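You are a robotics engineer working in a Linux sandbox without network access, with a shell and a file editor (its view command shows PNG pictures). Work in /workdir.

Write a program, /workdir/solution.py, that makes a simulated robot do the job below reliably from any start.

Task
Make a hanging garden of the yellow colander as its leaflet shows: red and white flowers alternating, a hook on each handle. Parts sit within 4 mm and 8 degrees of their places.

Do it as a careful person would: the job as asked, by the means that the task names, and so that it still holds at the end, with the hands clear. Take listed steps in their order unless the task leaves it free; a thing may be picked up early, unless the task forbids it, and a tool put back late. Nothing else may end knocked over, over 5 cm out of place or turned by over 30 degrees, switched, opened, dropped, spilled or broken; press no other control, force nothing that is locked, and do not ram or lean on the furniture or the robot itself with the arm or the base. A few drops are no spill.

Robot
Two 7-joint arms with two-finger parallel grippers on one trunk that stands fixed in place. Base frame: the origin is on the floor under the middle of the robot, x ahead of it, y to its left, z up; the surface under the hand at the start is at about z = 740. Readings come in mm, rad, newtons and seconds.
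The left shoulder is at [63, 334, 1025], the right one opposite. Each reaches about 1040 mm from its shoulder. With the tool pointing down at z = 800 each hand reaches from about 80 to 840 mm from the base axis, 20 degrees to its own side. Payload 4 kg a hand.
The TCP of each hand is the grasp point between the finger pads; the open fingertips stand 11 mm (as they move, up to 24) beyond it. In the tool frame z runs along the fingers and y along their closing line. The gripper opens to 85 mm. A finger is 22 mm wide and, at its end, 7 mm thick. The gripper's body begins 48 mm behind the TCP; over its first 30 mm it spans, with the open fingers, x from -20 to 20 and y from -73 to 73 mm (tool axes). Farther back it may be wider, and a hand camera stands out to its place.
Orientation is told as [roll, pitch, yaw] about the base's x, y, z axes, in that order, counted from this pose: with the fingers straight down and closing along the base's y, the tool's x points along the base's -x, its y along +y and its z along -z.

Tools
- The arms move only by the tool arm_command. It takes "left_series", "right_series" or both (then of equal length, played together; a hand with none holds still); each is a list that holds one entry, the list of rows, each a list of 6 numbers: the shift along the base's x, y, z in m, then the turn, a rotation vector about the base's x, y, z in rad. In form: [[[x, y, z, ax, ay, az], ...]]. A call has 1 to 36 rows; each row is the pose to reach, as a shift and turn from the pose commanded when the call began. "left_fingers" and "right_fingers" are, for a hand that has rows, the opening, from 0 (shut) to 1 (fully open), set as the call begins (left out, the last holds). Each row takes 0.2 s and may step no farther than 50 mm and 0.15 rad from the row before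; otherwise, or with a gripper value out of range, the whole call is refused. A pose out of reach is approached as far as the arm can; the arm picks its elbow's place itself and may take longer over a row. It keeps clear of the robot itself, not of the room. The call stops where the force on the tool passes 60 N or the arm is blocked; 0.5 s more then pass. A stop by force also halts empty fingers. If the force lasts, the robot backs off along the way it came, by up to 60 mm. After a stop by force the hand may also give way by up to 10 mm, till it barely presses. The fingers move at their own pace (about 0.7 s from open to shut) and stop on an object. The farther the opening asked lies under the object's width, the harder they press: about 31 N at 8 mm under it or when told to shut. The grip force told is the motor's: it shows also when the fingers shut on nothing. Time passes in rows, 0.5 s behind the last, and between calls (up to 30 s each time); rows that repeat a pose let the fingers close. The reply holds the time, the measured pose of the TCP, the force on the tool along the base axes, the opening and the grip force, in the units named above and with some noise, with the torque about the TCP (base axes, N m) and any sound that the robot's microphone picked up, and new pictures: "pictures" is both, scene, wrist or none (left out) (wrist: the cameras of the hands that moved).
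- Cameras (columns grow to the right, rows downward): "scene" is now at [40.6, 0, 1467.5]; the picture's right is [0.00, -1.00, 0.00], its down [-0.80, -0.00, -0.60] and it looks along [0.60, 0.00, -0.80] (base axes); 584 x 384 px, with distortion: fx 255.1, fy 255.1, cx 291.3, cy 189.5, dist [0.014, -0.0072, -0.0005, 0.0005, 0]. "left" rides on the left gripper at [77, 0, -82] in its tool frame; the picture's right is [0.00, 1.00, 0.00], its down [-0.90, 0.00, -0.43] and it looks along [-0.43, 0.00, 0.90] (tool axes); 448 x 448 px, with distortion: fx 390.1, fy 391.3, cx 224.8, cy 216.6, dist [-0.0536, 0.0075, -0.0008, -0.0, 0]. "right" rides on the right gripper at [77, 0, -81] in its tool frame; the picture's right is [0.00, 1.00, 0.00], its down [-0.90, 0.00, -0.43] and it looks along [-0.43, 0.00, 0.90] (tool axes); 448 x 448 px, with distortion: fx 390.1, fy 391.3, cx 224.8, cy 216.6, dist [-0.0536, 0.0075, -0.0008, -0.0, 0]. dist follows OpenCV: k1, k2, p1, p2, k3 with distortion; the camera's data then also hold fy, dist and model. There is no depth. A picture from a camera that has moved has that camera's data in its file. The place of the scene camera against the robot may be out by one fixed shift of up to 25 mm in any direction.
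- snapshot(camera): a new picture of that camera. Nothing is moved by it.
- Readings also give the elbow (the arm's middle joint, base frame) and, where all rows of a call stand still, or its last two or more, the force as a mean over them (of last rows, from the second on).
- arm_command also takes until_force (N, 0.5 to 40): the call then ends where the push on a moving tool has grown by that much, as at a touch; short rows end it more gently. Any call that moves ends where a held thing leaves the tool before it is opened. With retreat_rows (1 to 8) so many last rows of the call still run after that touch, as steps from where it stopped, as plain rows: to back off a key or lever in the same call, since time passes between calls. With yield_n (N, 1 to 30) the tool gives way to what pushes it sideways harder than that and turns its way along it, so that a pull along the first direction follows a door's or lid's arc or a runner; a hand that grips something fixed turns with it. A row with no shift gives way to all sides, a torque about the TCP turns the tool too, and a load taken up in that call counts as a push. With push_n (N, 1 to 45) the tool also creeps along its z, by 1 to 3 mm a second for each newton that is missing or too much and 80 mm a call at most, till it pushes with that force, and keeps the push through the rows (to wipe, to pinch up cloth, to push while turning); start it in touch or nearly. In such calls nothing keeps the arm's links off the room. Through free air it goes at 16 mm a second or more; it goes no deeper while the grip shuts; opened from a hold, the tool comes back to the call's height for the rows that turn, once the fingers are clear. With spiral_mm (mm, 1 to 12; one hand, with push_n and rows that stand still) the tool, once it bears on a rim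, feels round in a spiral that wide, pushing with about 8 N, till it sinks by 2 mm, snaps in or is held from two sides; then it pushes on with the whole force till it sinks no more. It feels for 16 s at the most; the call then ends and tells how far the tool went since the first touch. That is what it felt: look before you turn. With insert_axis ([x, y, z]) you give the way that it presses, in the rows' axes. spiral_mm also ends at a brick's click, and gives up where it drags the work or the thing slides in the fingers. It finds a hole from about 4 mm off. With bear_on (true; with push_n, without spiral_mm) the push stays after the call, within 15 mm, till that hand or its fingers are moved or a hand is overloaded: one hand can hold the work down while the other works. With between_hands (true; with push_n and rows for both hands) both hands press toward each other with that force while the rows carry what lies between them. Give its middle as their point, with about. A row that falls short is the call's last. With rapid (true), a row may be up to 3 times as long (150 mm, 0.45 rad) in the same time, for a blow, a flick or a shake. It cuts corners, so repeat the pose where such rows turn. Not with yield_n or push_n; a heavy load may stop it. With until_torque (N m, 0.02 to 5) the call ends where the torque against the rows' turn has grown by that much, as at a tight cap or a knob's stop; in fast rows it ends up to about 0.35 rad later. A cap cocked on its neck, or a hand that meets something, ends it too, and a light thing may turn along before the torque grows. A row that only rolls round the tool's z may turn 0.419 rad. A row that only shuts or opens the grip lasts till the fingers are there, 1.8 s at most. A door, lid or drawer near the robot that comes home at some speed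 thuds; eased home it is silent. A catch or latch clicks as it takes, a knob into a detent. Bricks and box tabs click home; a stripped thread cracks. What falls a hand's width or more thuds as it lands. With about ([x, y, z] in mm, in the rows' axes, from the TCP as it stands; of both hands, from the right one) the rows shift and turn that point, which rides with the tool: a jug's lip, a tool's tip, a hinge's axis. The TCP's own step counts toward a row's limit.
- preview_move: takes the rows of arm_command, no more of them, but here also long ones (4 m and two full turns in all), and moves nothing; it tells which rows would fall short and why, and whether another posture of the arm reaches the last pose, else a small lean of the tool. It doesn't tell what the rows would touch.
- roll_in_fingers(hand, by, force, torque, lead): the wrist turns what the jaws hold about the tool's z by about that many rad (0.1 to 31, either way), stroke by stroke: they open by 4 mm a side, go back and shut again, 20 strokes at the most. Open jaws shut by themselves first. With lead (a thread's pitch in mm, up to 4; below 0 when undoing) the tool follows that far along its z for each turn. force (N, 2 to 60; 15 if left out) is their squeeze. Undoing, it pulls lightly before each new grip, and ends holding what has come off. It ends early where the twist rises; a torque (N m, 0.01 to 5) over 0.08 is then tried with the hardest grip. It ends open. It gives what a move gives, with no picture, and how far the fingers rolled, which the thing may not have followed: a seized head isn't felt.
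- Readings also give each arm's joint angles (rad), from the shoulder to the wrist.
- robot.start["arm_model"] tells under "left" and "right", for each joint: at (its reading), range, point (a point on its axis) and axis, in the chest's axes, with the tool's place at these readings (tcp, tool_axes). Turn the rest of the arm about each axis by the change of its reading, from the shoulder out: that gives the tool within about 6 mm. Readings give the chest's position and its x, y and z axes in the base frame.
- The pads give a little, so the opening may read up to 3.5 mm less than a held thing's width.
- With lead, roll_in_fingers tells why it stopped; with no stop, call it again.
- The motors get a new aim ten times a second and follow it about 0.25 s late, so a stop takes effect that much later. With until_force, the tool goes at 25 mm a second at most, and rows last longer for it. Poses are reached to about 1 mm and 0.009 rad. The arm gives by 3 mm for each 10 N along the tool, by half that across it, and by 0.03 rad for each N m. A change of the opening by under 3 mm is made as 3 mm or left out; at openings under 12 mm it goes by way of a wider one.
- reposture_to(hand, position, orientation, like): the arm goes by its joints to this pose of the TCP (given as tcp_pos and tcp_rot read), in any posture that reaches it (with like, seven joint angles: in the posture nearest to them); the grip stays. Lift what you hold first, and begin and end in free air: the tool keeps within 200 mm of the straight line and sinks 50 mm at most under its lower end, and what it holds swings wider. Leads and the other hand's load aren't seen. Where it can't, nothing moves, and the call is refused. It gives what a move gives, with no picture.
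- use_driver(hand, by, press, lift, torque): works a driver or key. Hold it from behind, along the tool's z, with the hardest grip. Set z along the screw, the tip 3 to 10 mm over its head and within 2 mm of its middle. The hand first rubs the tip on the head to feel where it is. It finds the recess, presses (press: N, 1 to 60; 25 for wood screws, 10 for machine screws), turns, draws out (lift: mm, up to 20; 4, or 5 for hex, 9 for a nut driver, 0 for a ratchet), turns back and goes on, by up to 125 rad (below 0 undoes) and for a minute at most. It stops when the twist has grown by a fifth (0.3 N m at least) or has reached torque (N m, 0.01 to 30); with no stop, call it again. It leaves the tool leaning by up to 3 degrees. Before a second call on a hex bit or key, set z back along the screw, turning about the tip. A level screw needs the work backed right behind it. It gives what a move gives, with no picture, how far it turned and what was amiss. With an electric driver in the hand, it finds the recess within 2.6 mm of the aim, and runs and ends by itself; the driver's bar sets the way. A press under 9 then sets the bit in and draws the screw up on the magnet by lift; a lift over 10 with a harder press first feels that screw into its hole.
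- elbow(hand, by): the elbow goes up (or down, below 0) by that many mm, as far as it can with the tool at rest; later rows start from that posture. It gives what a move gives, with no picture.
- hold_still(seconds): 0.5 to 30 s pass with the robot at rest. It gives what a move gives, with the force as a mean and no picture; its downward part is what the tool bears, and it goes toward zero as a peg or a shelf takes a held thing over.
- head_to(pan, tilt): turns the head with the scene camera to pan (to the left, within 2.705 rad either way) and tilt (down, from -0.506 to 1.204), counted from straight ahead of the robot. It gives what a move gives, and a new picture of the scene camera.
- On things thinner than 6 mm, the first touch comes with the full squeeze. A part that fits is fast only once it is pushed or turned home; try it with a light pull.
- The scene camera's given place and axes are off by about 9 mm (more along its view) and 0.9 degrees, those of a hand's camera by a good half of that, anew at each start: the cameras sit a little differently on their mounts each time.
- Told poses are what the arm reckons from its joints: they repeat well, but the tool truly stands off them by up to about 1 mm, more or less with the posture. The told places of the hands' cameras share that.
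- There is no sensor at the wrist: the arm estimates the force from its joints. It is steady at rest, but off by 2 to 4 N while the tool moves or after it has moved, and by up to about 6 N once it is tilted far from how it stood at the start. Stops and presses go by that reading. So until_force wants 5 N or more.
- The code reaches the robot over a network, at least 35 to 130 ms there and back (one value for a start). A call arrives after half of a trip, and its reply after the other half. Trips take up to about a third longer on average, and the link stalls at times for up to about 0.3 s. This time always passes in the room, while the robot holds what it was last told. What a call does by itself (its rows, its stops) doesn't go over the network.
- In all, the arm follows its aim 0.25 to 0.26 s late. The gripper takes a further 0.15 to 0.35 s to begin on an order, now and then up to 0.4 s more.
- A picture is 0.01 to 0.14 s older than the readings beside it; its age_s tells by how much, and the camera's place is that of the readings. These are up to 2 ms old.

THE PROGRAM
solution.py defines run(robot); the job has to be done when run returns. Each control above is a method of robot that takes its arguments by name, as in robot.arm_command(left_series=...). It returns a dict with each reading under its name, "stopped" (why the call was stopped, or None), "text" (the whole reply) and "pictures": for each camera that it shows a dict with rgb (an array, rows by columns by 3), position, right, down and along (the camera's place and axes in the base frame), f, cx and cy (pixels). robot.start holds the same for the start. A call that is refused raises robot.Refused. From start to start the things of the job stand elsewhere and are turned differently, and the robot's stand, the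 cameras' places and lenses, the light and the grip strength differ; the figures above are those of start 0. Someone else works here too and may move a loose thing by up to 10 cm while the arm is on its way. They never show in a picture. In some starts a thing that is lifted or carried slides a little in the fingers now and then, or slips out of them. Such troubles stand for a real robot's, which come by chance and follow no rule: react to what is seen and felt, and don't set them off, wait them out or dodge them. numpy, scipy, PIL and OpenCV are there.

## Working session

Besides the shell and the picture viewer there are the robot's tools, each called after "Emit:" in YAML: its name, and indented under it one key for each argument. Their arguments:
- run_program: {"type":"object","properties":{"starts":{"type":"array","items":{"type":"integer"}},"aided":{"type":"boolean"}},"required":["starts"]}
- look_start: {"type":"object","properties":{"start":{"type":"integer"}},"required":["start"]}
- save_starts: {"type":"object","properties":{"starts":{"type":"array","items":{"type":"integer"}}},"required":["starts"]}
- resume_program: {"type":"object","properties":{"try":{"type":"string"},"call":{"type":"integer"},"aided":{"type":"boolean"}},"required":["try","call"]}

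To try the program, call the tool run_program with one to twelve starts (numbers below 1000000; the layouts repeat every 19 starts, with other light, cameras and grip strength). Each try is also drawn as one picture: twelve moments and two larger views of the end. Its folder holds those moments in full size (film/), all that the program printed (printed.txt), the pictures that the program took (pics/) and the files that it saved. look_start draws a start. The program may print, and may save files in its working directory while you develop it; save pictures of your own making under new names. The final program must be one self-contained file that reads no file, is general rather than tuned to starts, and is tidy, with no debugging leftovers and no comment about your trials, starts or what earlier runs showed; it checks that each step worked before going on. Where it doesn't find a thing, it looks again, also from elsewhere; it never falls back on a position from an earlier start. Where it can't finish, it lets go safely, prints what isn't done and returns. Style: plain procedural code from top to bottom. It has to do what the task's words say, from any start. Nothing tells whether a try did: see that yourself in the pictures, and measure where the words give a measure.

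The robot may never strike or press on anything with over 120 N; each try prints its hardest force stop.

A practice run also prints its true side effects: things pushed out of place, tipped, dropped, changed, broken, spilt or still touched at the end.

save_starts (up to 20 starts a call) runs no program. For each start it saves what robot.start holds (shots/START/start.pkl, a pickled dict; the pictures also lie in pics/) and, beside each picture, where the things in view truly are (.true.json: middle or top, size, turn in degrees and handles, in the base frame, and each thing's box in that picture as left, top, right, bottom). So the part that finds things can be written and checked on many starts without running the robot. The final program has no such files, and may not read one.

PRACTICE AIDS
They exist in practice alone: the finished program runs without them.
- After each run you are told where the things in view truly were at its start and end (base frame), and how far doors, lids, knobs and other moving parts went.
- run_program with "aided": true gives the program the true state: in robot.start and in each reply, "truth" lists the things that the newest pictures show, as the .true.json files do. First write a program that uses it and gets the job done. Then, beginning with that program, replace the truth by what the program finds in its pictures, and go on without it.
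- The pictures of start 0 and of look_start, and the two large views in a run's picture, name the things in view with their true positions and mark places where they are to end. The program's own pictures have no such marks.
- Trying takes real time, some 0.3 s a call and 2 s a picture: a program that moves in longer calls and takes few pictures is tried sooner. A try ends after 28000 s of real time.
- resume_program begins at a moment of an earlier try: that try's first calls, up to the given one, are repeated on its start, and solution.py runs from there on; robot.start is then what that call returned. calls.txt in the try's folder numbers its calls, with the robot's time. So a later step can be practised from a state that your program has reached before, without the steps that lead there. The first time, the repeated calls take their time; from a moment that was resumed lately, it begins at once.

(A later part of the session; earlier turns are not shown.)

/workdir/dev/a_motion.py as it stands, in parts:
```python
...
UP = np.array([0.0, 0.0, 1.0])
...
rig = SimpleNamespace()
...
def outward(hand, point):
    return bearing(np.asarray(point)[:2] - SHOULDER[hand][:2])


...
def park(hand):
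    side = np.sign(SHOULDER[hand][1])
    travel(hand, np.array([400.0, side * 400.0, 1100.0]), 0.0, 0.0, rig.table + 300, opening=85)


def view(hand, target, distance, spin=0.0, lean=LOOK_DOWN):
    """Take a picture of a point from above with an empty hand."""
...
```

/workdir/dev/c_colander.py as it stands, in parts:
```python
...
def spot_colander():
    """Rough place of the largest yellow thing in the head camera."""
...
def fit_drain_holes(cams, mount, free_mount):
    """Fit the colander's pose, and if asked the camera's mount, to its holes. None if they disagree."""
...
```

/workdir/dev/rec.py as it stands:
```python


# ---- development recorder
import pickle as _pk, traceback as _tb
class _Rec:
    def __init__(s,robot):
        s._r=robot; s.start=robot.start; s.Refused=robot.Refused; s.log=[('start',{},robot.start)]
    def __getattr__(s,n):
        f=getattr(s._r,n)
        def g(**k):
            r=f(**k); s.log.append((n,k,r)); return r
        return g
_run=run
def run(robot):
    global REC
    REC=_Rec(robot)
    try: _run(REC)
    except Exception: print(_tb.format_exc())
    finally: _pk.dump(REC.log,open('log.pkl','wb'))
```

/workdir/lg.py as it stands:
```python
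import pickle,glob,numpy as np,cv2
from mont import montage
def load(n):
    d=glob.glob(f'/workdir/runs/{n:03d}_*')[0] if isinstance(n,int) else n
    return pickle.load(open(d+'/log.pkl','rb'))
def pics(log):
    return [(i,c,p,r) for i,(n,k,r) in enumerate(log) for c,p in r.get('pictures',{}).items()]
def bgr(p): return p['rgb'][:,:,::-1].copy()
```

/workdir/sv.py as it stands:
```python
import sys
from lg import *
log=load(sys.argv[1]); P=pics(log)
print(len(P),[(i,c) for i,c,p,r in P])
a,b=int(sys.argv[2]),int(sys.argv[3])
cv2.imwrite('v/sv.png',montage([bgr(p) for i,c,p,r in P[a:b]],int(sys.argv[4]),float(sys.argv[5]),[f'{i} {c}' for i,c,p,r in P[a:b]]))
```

View /workdir/v/sv.png

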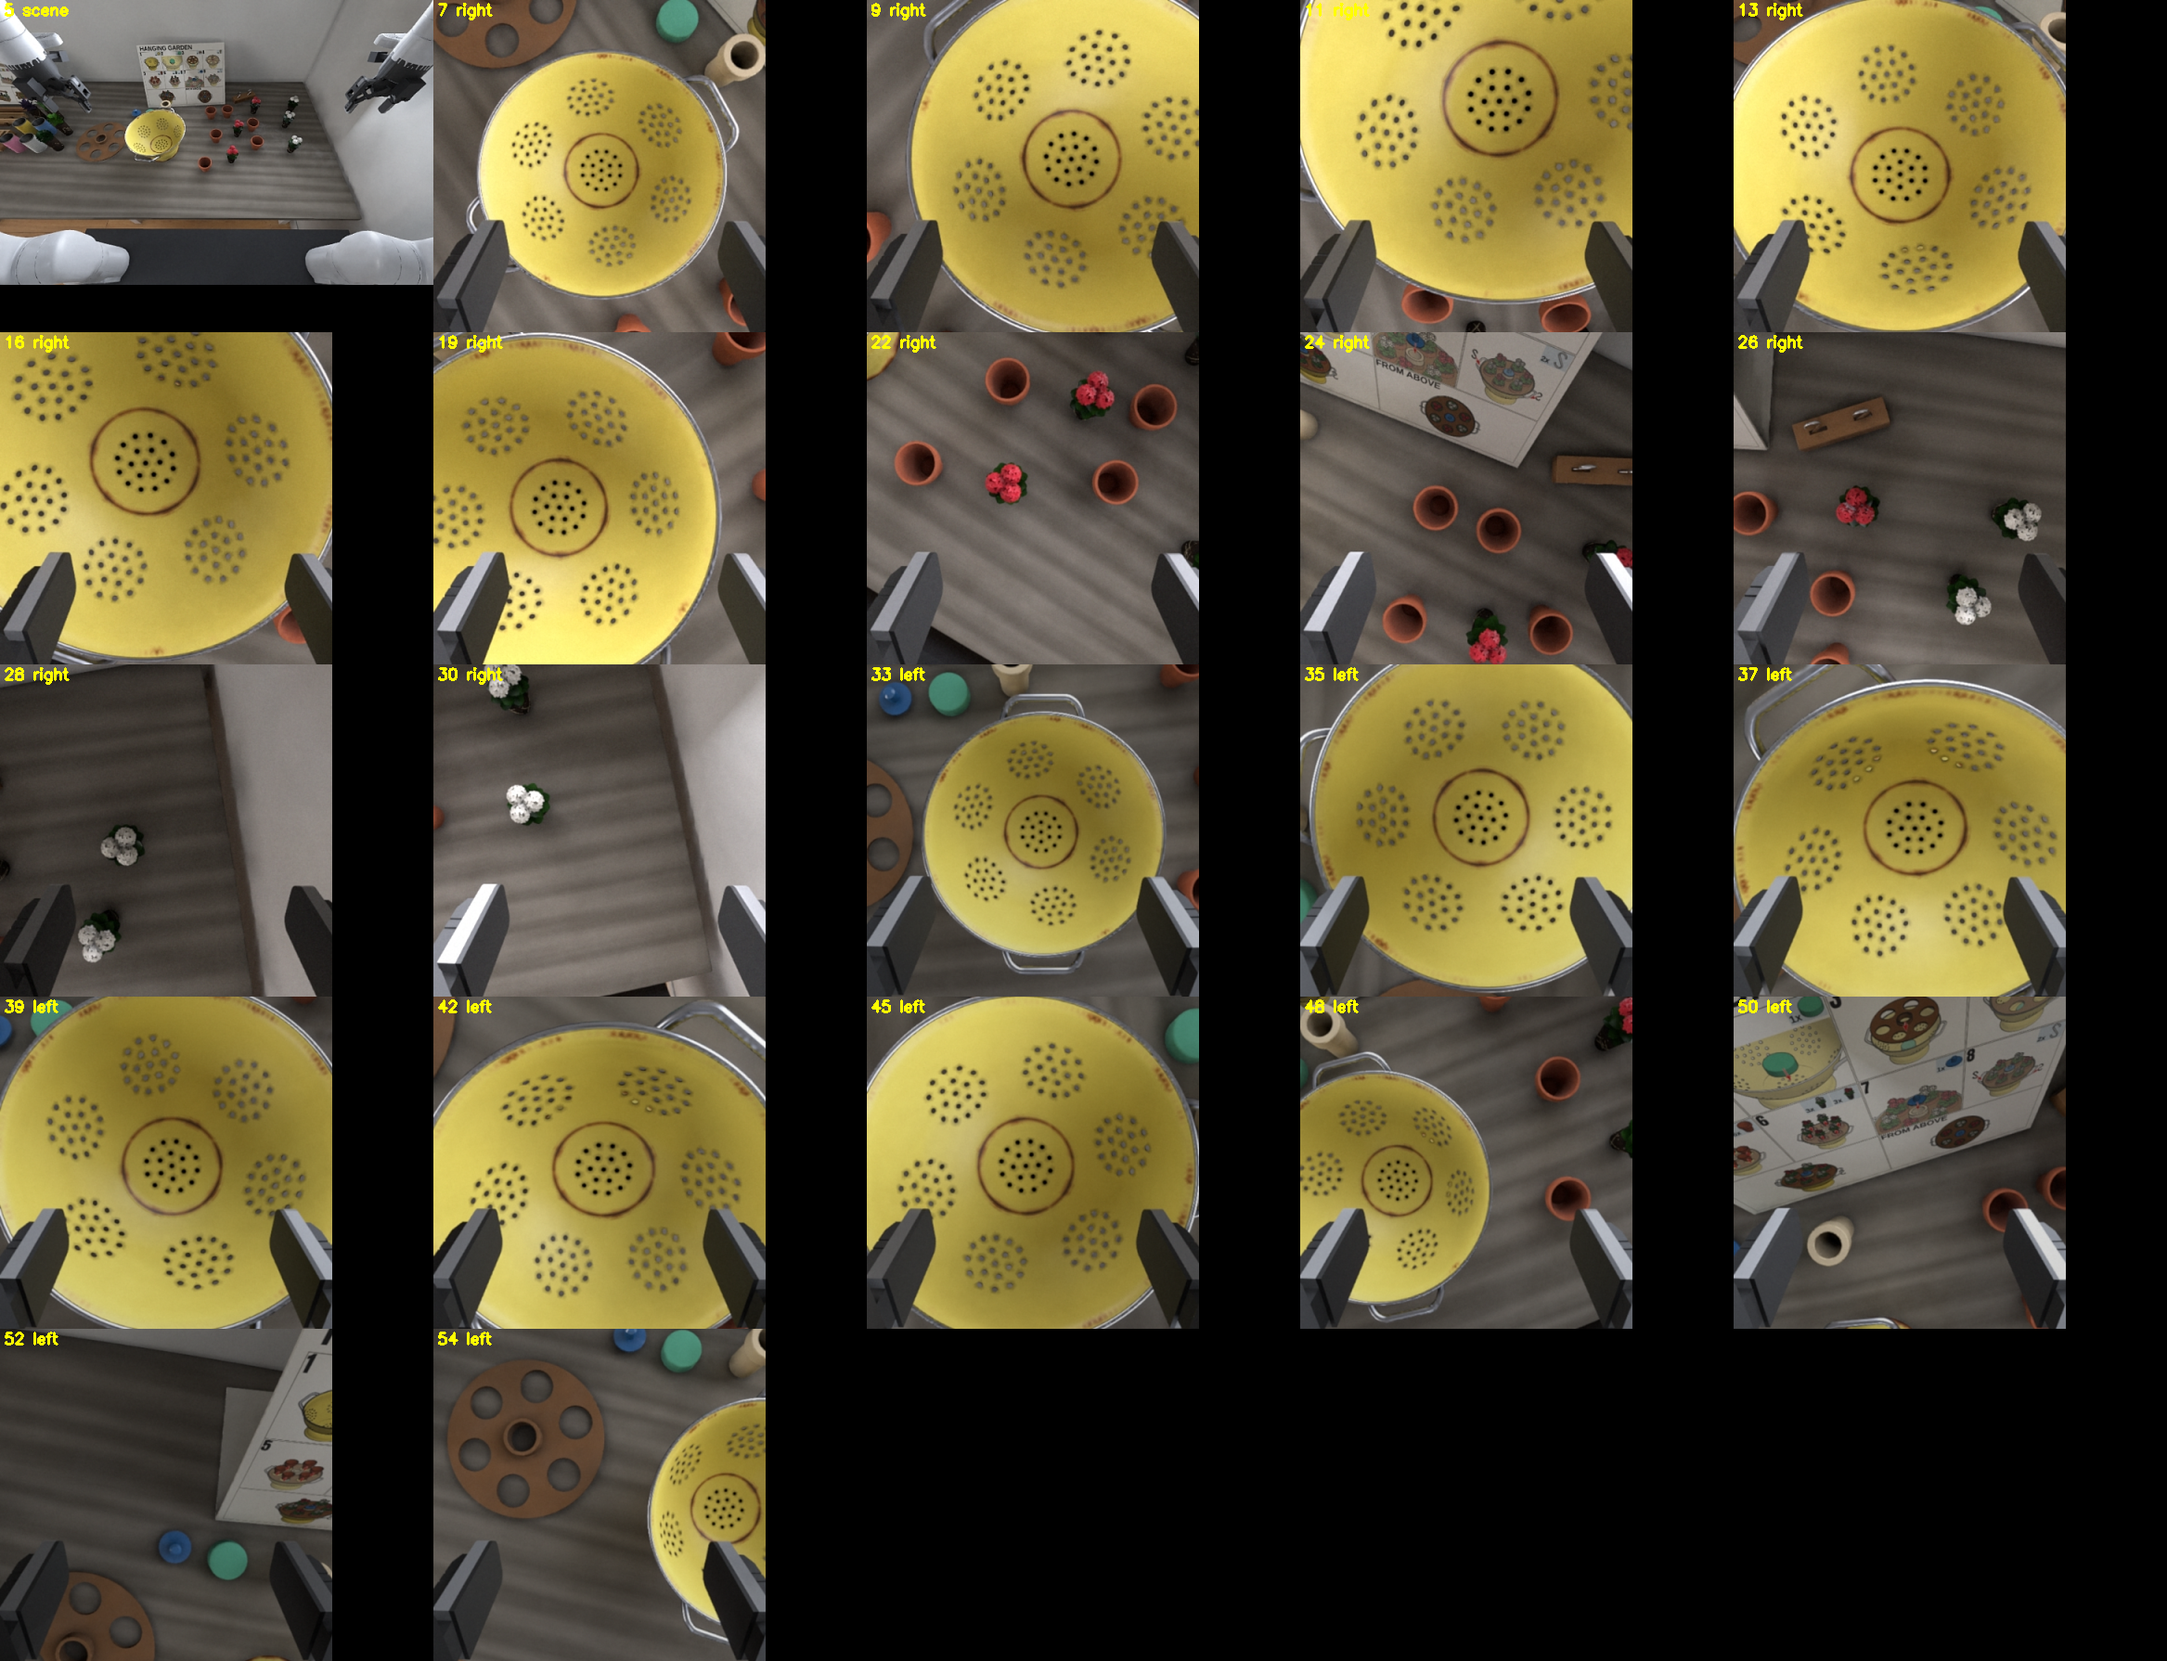

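```bash
cd /workdir; python sv.py runs/007_start0 3 33 6 0.75; cp v/sv.png v/sv1.png;  python sv.py runs/008_start0 3 33 6 0.75; python - <<'E'
import json,glob
for s in range(19):
    T={}
    for f in glob.glob(f'/workdir/shots/{s}/pics/*.true.json'):
        d=json.load(open(f))
        if s==0 and 'scene' in f: print(str(d)[:900])
E
```

```text
84 [(0, 'scene'), (0, 'right'), (0, 'left'), (6, 'left'), (10, 'left'), (13, 'left'), (15, 'left'), (18, 'left'), (20, 'left'), (23, 'left'), (26, 'left'), (27, 'left'), (30, 'left'), (34, 'left'), (37, 'left'), (39, 'left'), (42, 'left'), (46, 'left'), (48, 'left'), (51, 'left'), (52, 'left'), (55, 'left'), (58, 'left'), (61, 'left'), (63, 'left'), (66, 'left'), (70, 'left'), (73, 'left'), (76, 'left'), (77, 'left'), (81, 'right'), (85, 'right'), (88, 'right'), (90, 'right'), (93, 'right'), (96, 'right'), (98, 'right'), (101, 'right'), (102, 'right'), (105, 'right'), (109, 'right'), (112, 'right'), (114, 'right'), (117, 'right'), (119, 'right'), (121, 'right'), (124, 'right'), (125, 'right'), (128, 'right'), (131, 'right'), (134, 'right'), (136, 'right'), (139, 'right'), (142, 'right'), (144, 'right'), (147, 'right'), (148, 'right'), (151, 'right'), (155, 'right'), (158, 'right'), (160, 'right'), (163, 'right'), (166, 'right'), (168, 'right'), (171, 'right'), (172, 'right'), (175, 'right'), (179, 'right'), (182, 'right'), (184, 'right'), (187, 'right'), (190, 'right'), (192, 'right'), (195, 'right'), (196, 'right'), (199, 'right'), (202, 'right'), (205, 'right'), (207, 'right'), (210, 'right'), (214, 'right'), (216, 'right'), (219, 'right'), (220, 'right')]
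84 [(3, 'right'), (5, 'right'), (8, 'right'), (10, 'right'), (13, 'right'), (17, 'right'), (19, 'right'), (22, 'right'), (23, 'right'), (26, 'right'), (30, 'right'), (33, 'right'), (35, 'right'), (38, 'right'), (40, 'right'), (42, 'right'), (45, 'right'), (46, 'right'), (49, 'right'), (53, 'right'), (56, 'right'), (58, 'right'), (61, 'right'), (63, 'right'), (65, 'right'), (68, 'right'), (69, 'right'), (72, 'right'), (75, 'right'), (78, 'right'), (80, 'right'), (83, 'right'), (87, 'right'), (89, 'right'), (92, 'right'), (93, 'right'), (96, 'right'), (99, 'right'), (102, 'right'), (104, 'right'), (107, 'right'), (111, 'right'), (113, 'right'), (116, 'right'), (117, 'right'), (121, 'left'), (123, 'left'), (126, 'left'), (128, 'left'), (131, 'left'), (133, 'left'), (135, 'left'), (138, 'left'), (139, 'left'), (143, 'right'), (147, 'right'), (149, 'right'), (151, 'right'), (153, 'right'), (157, 'right'), (161, 'right'), (164, 'left'), (168, 'right'), (169, 'left'), (171, 'right'), (172, 'left'), (174, 'right'), (175, 'left'), (177, 'right'), (179, 'right'), (180, 'left'), (187, 'right'), (189, 'right'), (191, 'right'), (193, 'right'), (195, 'right'), (198, 'right'), (202, 'right'), (204, 'right'), (206, 'right'), (208, 'right'), (210, 'right'), (212, 'right'), (215, 'scene')]
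{'time_s': 0.0, 'things': [{'name': 'yellow colander', 'centre': [560.0, 19.0, 805.0], 'size': [286.0, 243.0, 131.0], 'yaw': -88.0, 'tilt': 0, 'foot_top_z': [740.0, 871.0], 'box': [240, 147, 332, 215]}, {'name': 'blue cup stopper', 'centre': [830.0, 306.0, 756.0], 'size': [46.0, 46.0, 33.0], 'yaw': 171.0, 'tilt': 0, 'foot_top_z': [740.0, 773.0], 'box': [217, 139, 224, 148]}, {'name': 'cork pot disc', 'centre': [450.0, 331.0, 751.0], 'size': [229.0, 229.0, 22.0], 'yaw': 163.0, 'tilt': 0, 'foot_top_z': [740.0, 762.0], 'box': [153, 196, 227, 259]}, {'name': 'clay watering cup', 'centre': [900.0, 300.0, 780.0], 'size': [50.0, 48.0, 80.0], 'yaw': 84.0, 'tilt': 0, 'foot_top_z': [740.0, 820.0]}, {'name': 'round drain pad', 'centre': [749.0, 377.0, 750.0], 'size': [54.0, 54.0, 20.0], 'yaw': -85.0, 'tilt': 0, 'foot_top_z': [740.0, 760.0], 'box': [189, 153, 203, 165]}, {'name': 'white flower plug'
```

View /workdir/v/sv1.png

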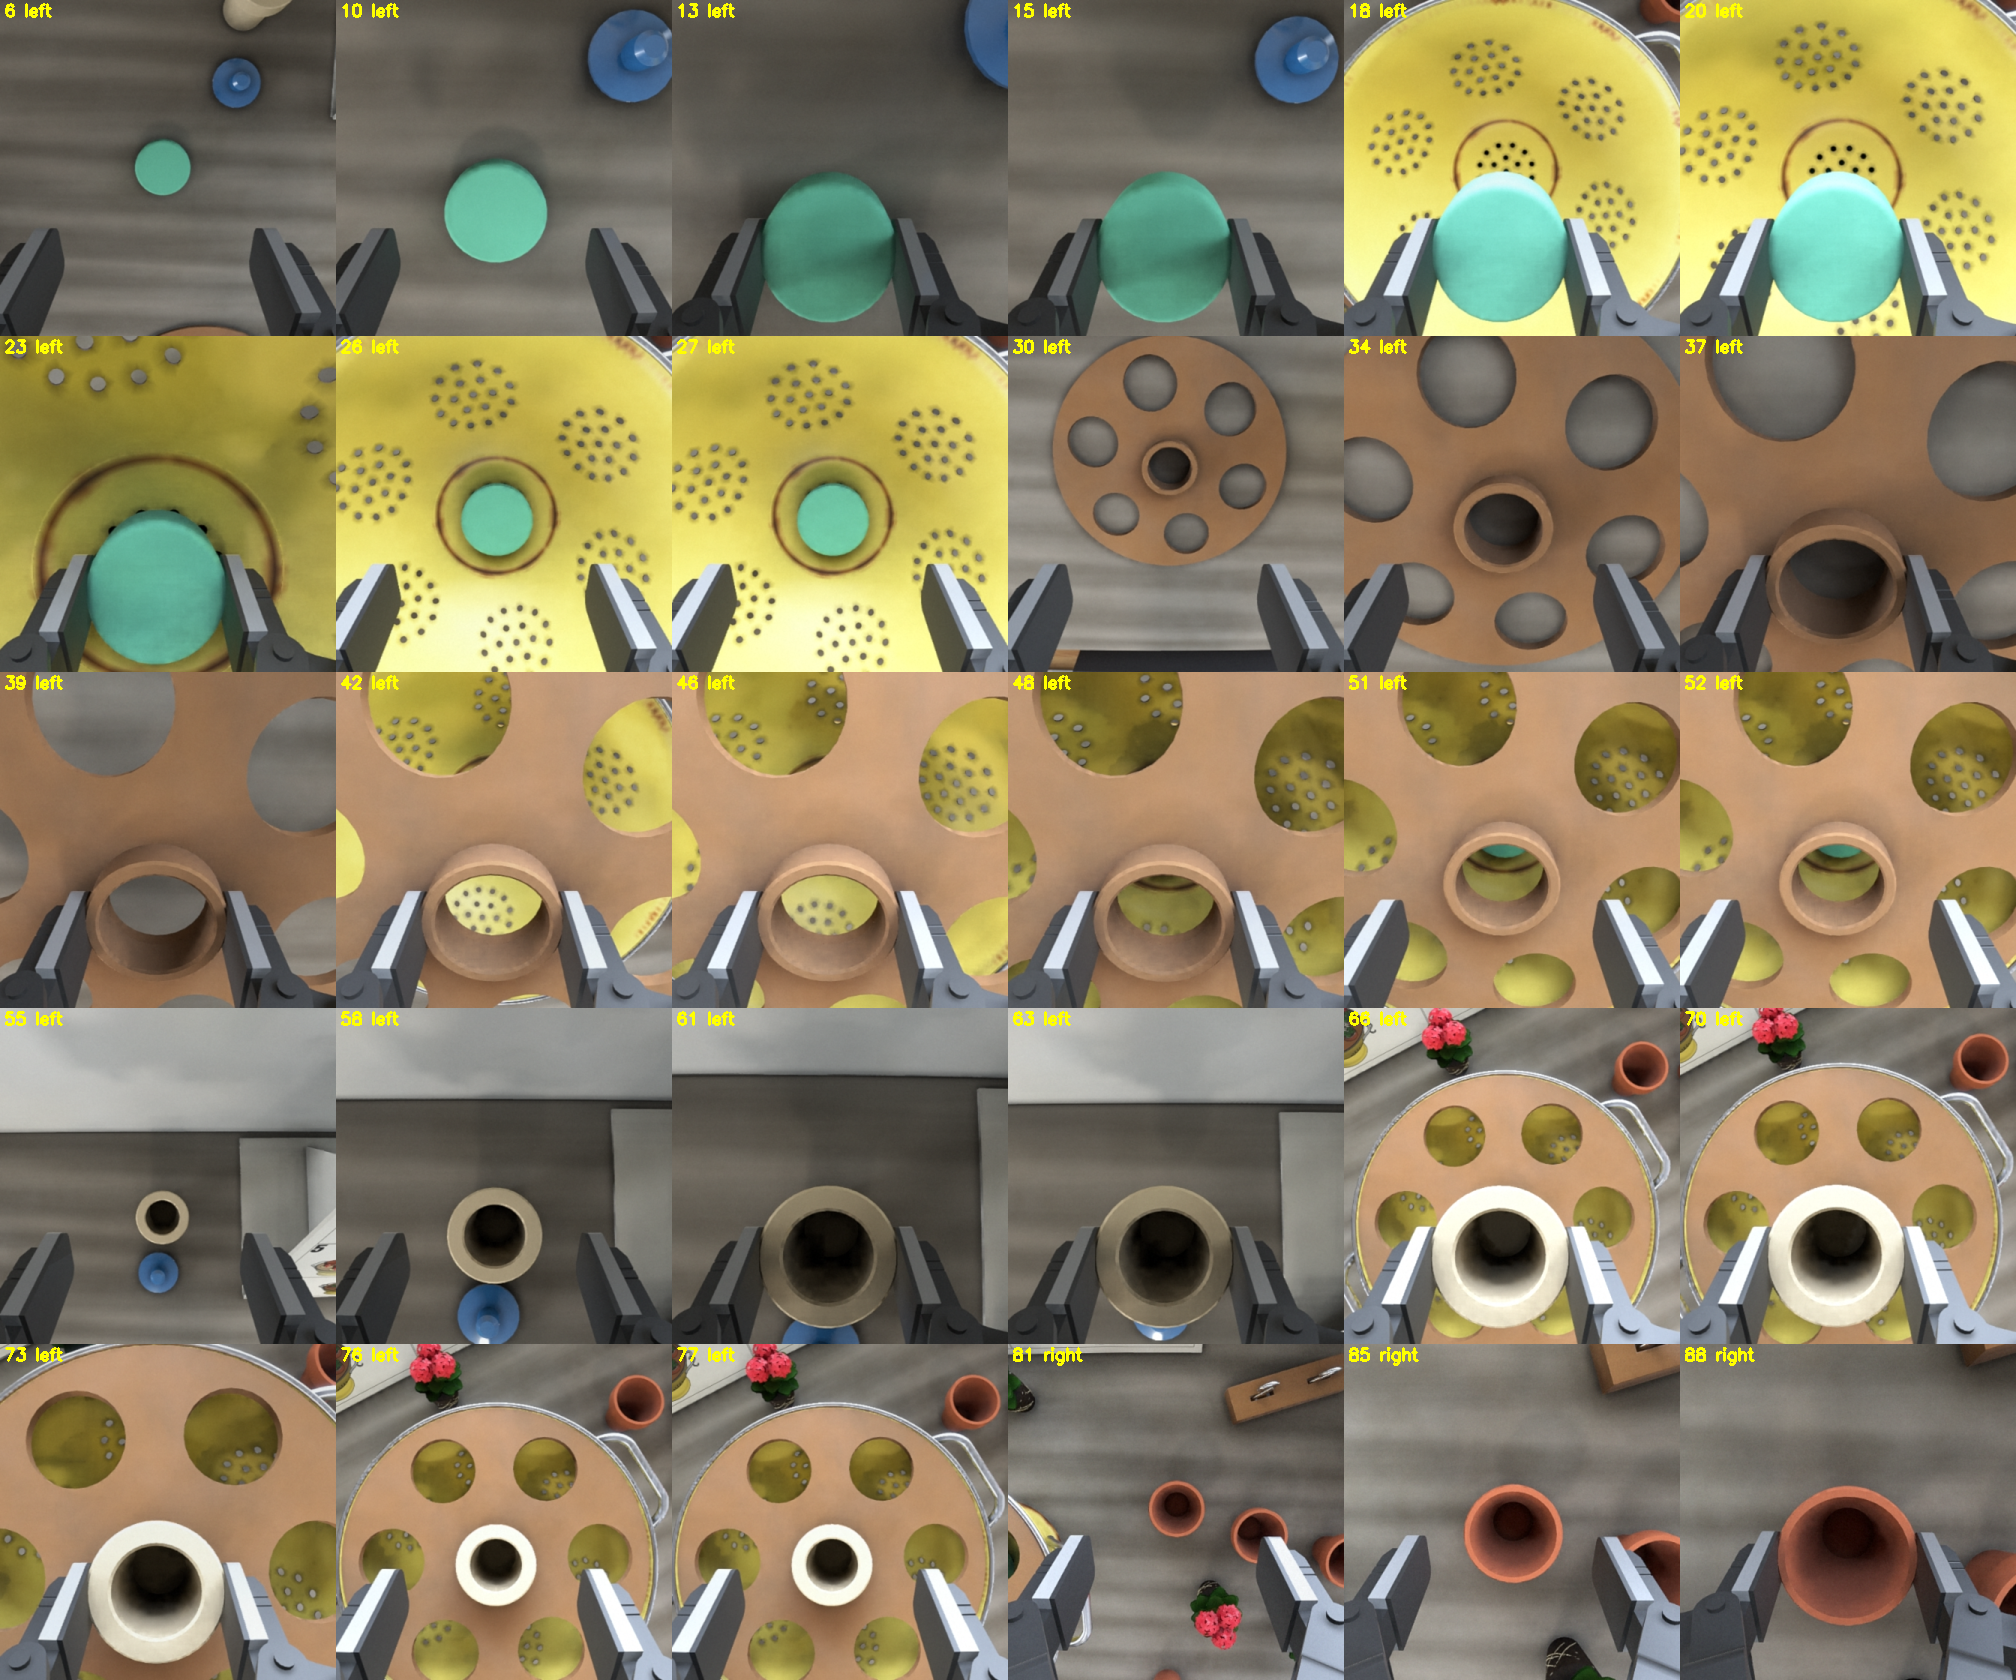

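View /workdir/v/sv.png

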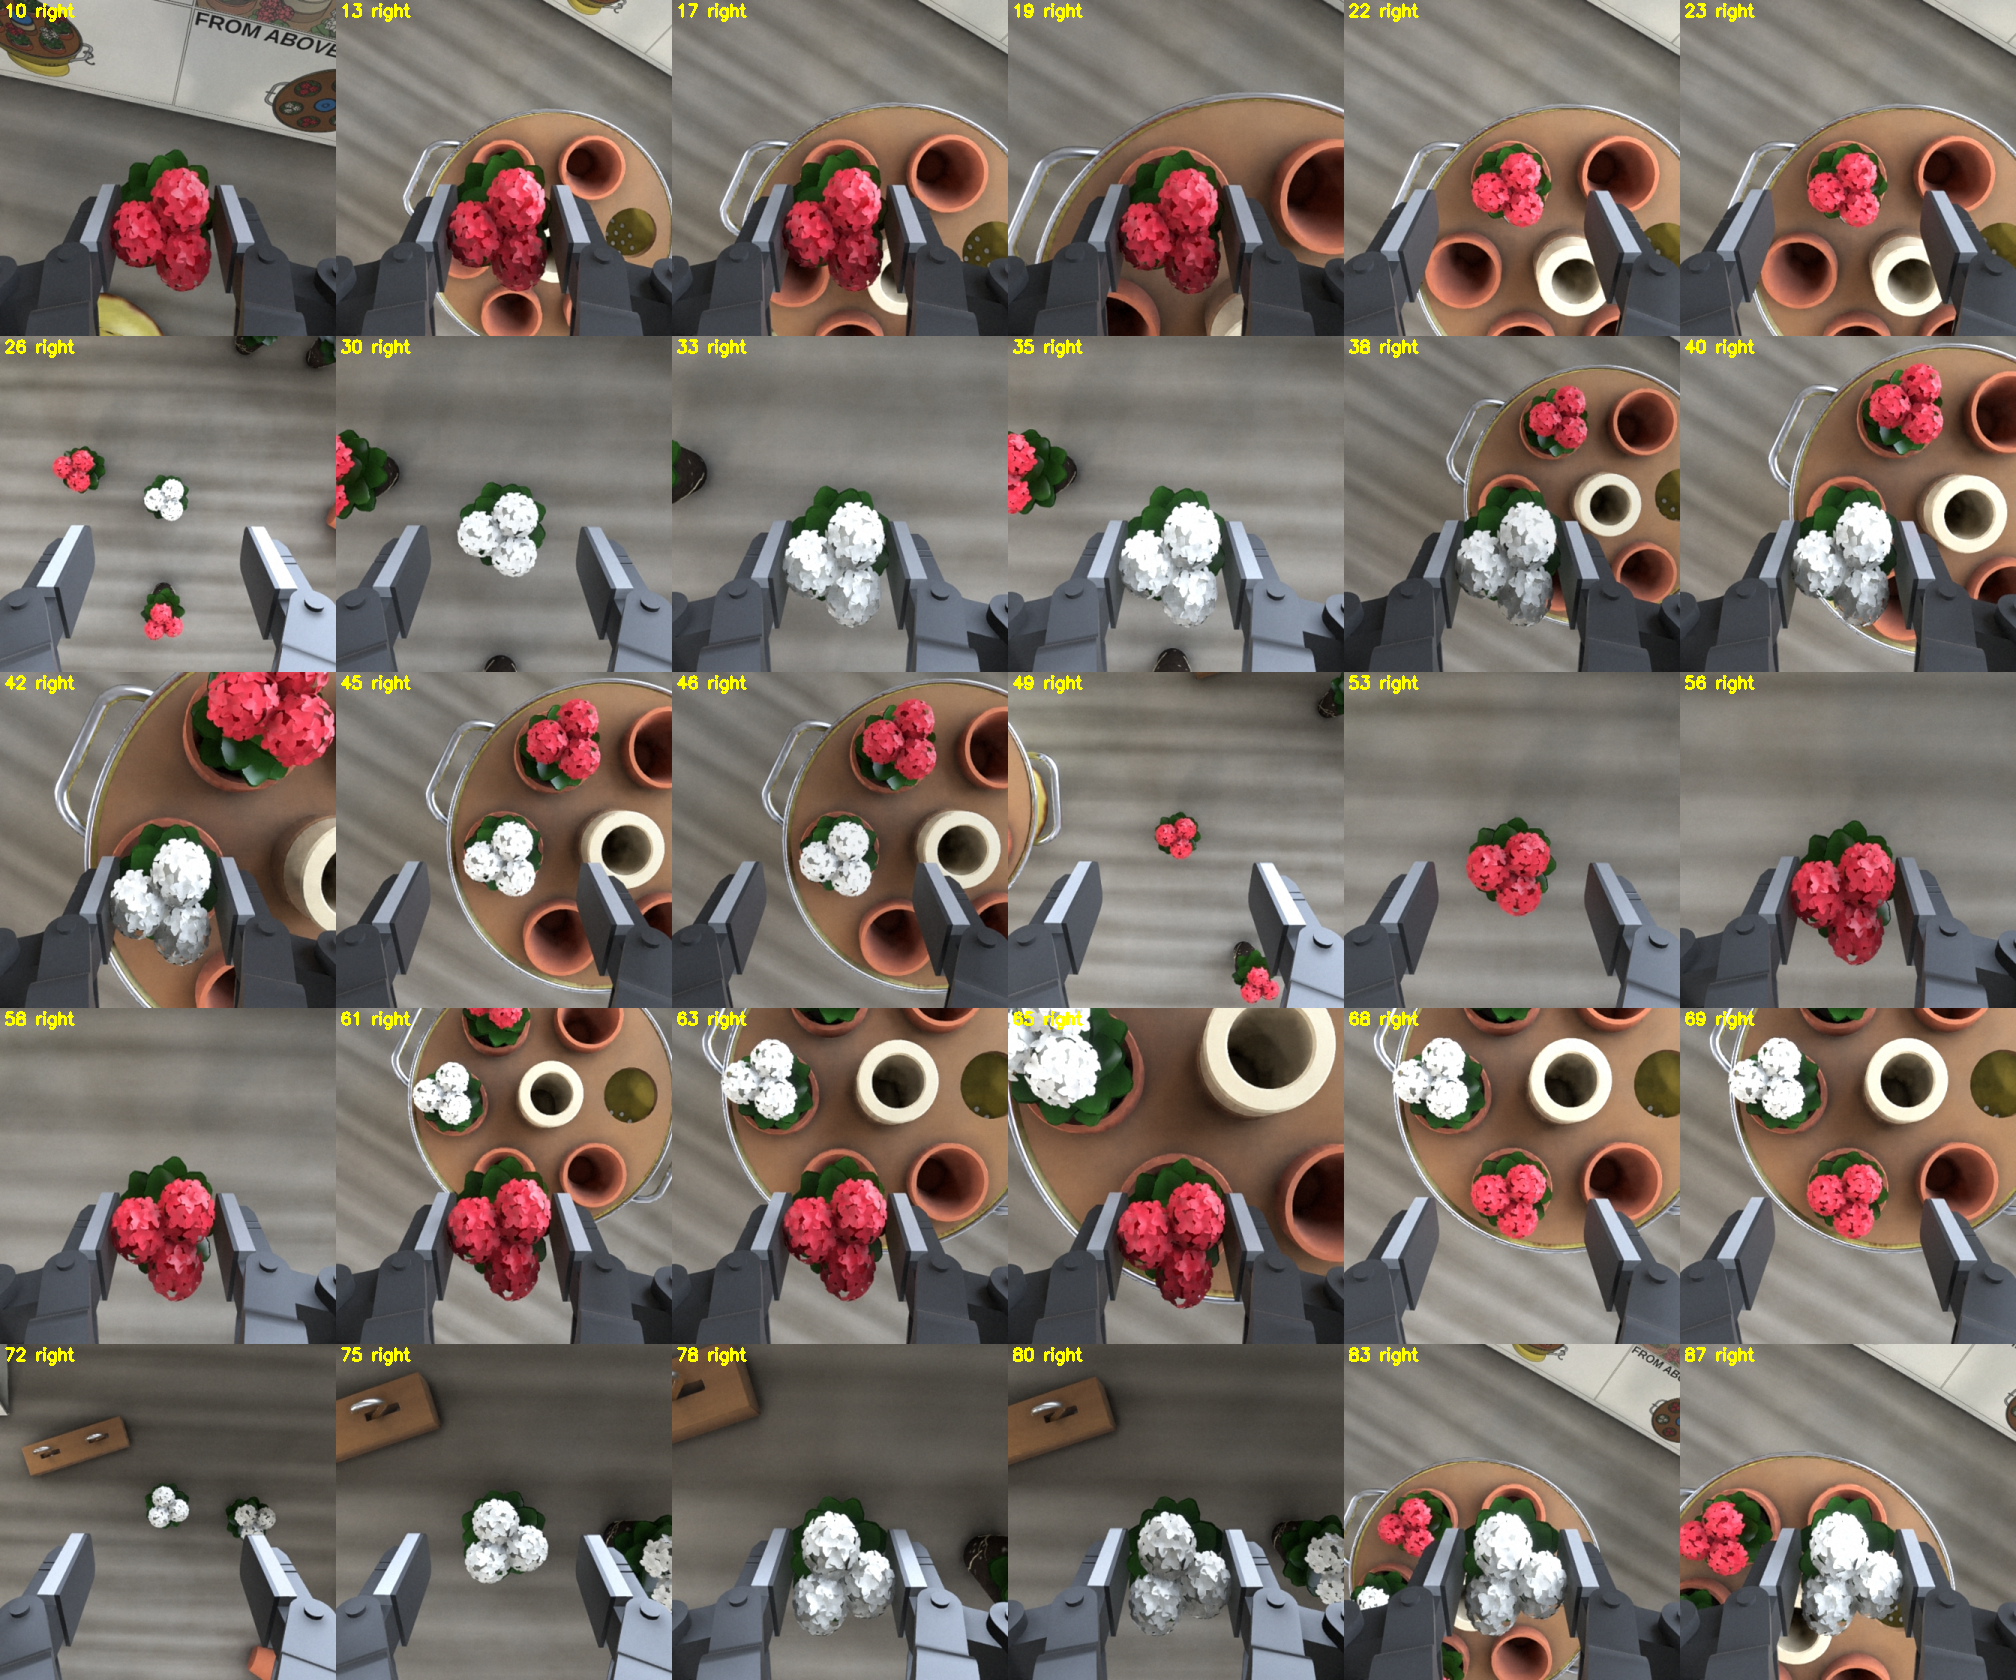

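```bash
cd /workdir; cat > tr.py <<'E'
import json,glob,numpy as np
def truth(s):
    T=[]
    for d in glob.glob('/workdir/shots/*'):
        if int(d.split('/')[-1])%19!=s%19: continue
        for f in glob.glob(d+'/pics/*.true.json'):
            for t in json.load(open(f))['things']:
                if not any(u['name']==t['name'] and np.hypot(u['centre'][0]-t['centre'][0],u['centre'][1]-t['centre'][1])<15 for u in T): T.append(t)
    return T
if __name__=='__main__':
    names={}
    for s in range(19):
        T=truth(s)
        for t in T: names.setdefault(t['name'],[]).append(t['centre']+[t['yaw']])
        g=lambda n:[(int(t['centre'][0]),int(t['centre'][1])) for t in T if n in t['name']]
        print(s,len(T),'col',g('colander'),'disc',g('cork'),'pad',g('pad'),'cup',g('clay watering'),'st',g('stopper'),'hk',g('hook'),'lf',g('leaf'),len(g('pot'))-1,len(g('flower')))
    for n,v in names.items(): v=np.array(v); print(n,len(v),v.min(0),v.max(0))
E
python tr.py
```

```text
0 16 col [(560, 19)] disc [(450, 331)] pad [(749, 377)] cup [(900, 300)] st [(830, 306)] hk [(748, -278)] lf [] 5 5
1 17 col [(546, 30)] disc [(528, 359)] pad [(890, 322)] cup [(800, 347)] st [(748, 36)] hk [(756, -294)] lf [] 6 5
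2 16 col [(566, 83)] disc [(499, 370)] pad [] cup [(888, 319)] st [(671, 316)] hk [(731, -251)] lf [] 6 5
3 16 col [(584, 60)] disc [(495, 392)] pad [(758, 391)] cup [(753, 194)] st [(747, 543)] hk [(766, -207)] lf [] 5 5
4 16 col [(503, 137)] disc [(482, 464)] pad [(737, 362)] cup [(895, 424)] st [(867, 506)] hk [(758, -135)] lf [] 5 5
5 16 col [(421, -19)] disc [(504, 354)] pad [(865, 215)] cup [(624, 157)] st [(681, 296)] hk [(756, -259)] lf [] 5 5
6 16 col [(481, 99)] disc [(506, 450)] pad [(713, 297)] cup [(737, 135)] st [(704, 38)] hk [(733, -232)] lf [] 5 5
7 16 col [(547, 54)] disc [(490, 434)] pad [(820, 501)] cup [(768, 336)] st [(746, 103)] hk [(731, -266)] lf [] 5 5
8 16 col [(565, 90)] disc [(523, 412)] pad [(758, 522)] cup [(735, 355)] st [(752, 276)] hk [(733, -220)] lf [] 5 5
9 16 col [(510, -134)] disc [(478, 231)] pad [(707, 273)] cup [(828, 325)] st [(884, 152)] hk [(734, -361)] lf [] 5 5
10 16 col [(525, -62)] disc [(811, 294)] pad [(729, 49)] cup [(558, 404)] st [(462, 189)] hk [(734, -283)] lf [] 5 5
11 16 col [(473, 114)] disc [(479, 402)] pad [(689, 318)] cup [(761, 430)] st [(759, 601)] hk [(696, -123)] lf [] 5 5
12 16 col [(544, -33)] disc [(432, 281)] pad [(753, 290)] cup [(735, 409)] st [(754, 174)] hk [(759, -408)] lf [] 5 5
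13 16 col [(588, -21)] disc [(557, 298)] pad [(784, 441)] cup [(743, 300)] st [(842, 270)] hk [(762, -318)] lf [] 5 5
14 16 col [(547, 21)] disc [(450, 348)] pad [(920, 374)] cup [(717, 398)] st [(746, 313)] hk [(769, -281)] lf [] 5 5
15 16 col [(528, -10)] disc [(432, 315)] pad [(771, 441)] cup [(740, 301)] st [(647, 284)] hk [(783, -319)] lf [] 5 5
16 17 col [(506, 252)] disc [(546, 545)] pad [(714, 350)] cup [(717, 258)] st [(720, 427)] hk [(831, -120)] lf [] 6 5
17 16 col [(439, -29)] disc [(514, 320)] pad [(824, 414)] cup [(815, 321)] st [(697, 15)] hk [(763, -307)] lf [] 6 4
18 16 col [(625, -26)] disc [(487, 265)] pad [(821, 301)] cup [(749, 156)] st [(733, 375)] hk [(744, -274)] lf [] 5 5
yellow colander 19 [ 421. -134.  805. -180.] [625. 252. 805. 178.]
blue cup stopper 19 [ 462.   15.  756. -177.] [884. 601. 756. 171.]
cork pot disc 19 [ 432.  231.  751. -114.] [811. 545. 751. 174.]
clay watering cup 19 [ 558.  135.  780. -173.] [900. 430. 780. 179.]
round drain pad 18 [ 689.   49.  750. -141.] [920. 522. 750. 166.]
white flower plug 37 [ 306. -608.  788. -178.] [889. -61. 788. 178.]
red flower plug 57 [ 356. -619.  788. -177.] [924. -12. 788. 175.]
little clay pot 99 [ 313. -685.  767. -173.] [913.  51. 767. 177.]
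large steel hook 19 [ 696. -408.  770. -104.] [ 831. -120.  770.  -66.]
```

```bash
cd /workdir/dev; cat > t_collect.py <<'E'

def run(robot):
    rig.robot,rig.reading,rig.table=robot,robot.start,740.0
    rig.mount={k:np.zeros(6) for k in ('left','right','scene')}
    park('left');park('right')
    c=spot_colander();print(c)
    for hand,sg in (('right',-1),('left',1)):
        cams=[view(hand,c+30*UP,d,s*sg,l) for d,s,l in ((400,0,0.44),(290,-1.4,0.44),(270,-0.5,0.05),(290,0,0.8),(270,0.6,0.1),(290,1.5,0.44))]
        print(hand,fit_drain_holes(cams,np.zeros(6),True))
        S=((430,-70,0,.44),(760,-70,0,.5),(780,-340,0,.55),(780,-560,-0.9,.85),(440,-580,-1.5,.85),(430,-330,0,.44)) if sg<0 else ((470,150,0,.44),(780,170,0,.5),(780,470,0,.55),(470,480,0,.44))
        for x,y,h,l in S:
            t=np.array([x,y,740.])
            view(hand,t,520,h-outward(hand,t),l)
            print(x,y,rig.reading[hand+'_tcp_pos'],rig.reading[hand+'_elbow'])
        if sg>0:
            t=np.array([880,c[1]*0.7,850.])
            view(hand,t,560,-outward(hand,t),0.9)
        park(hand)
E
cat a_motion.py b_camera.py c_colander.py t_collect.py rec.py > ../solution.py
```

```text
(no output)
```

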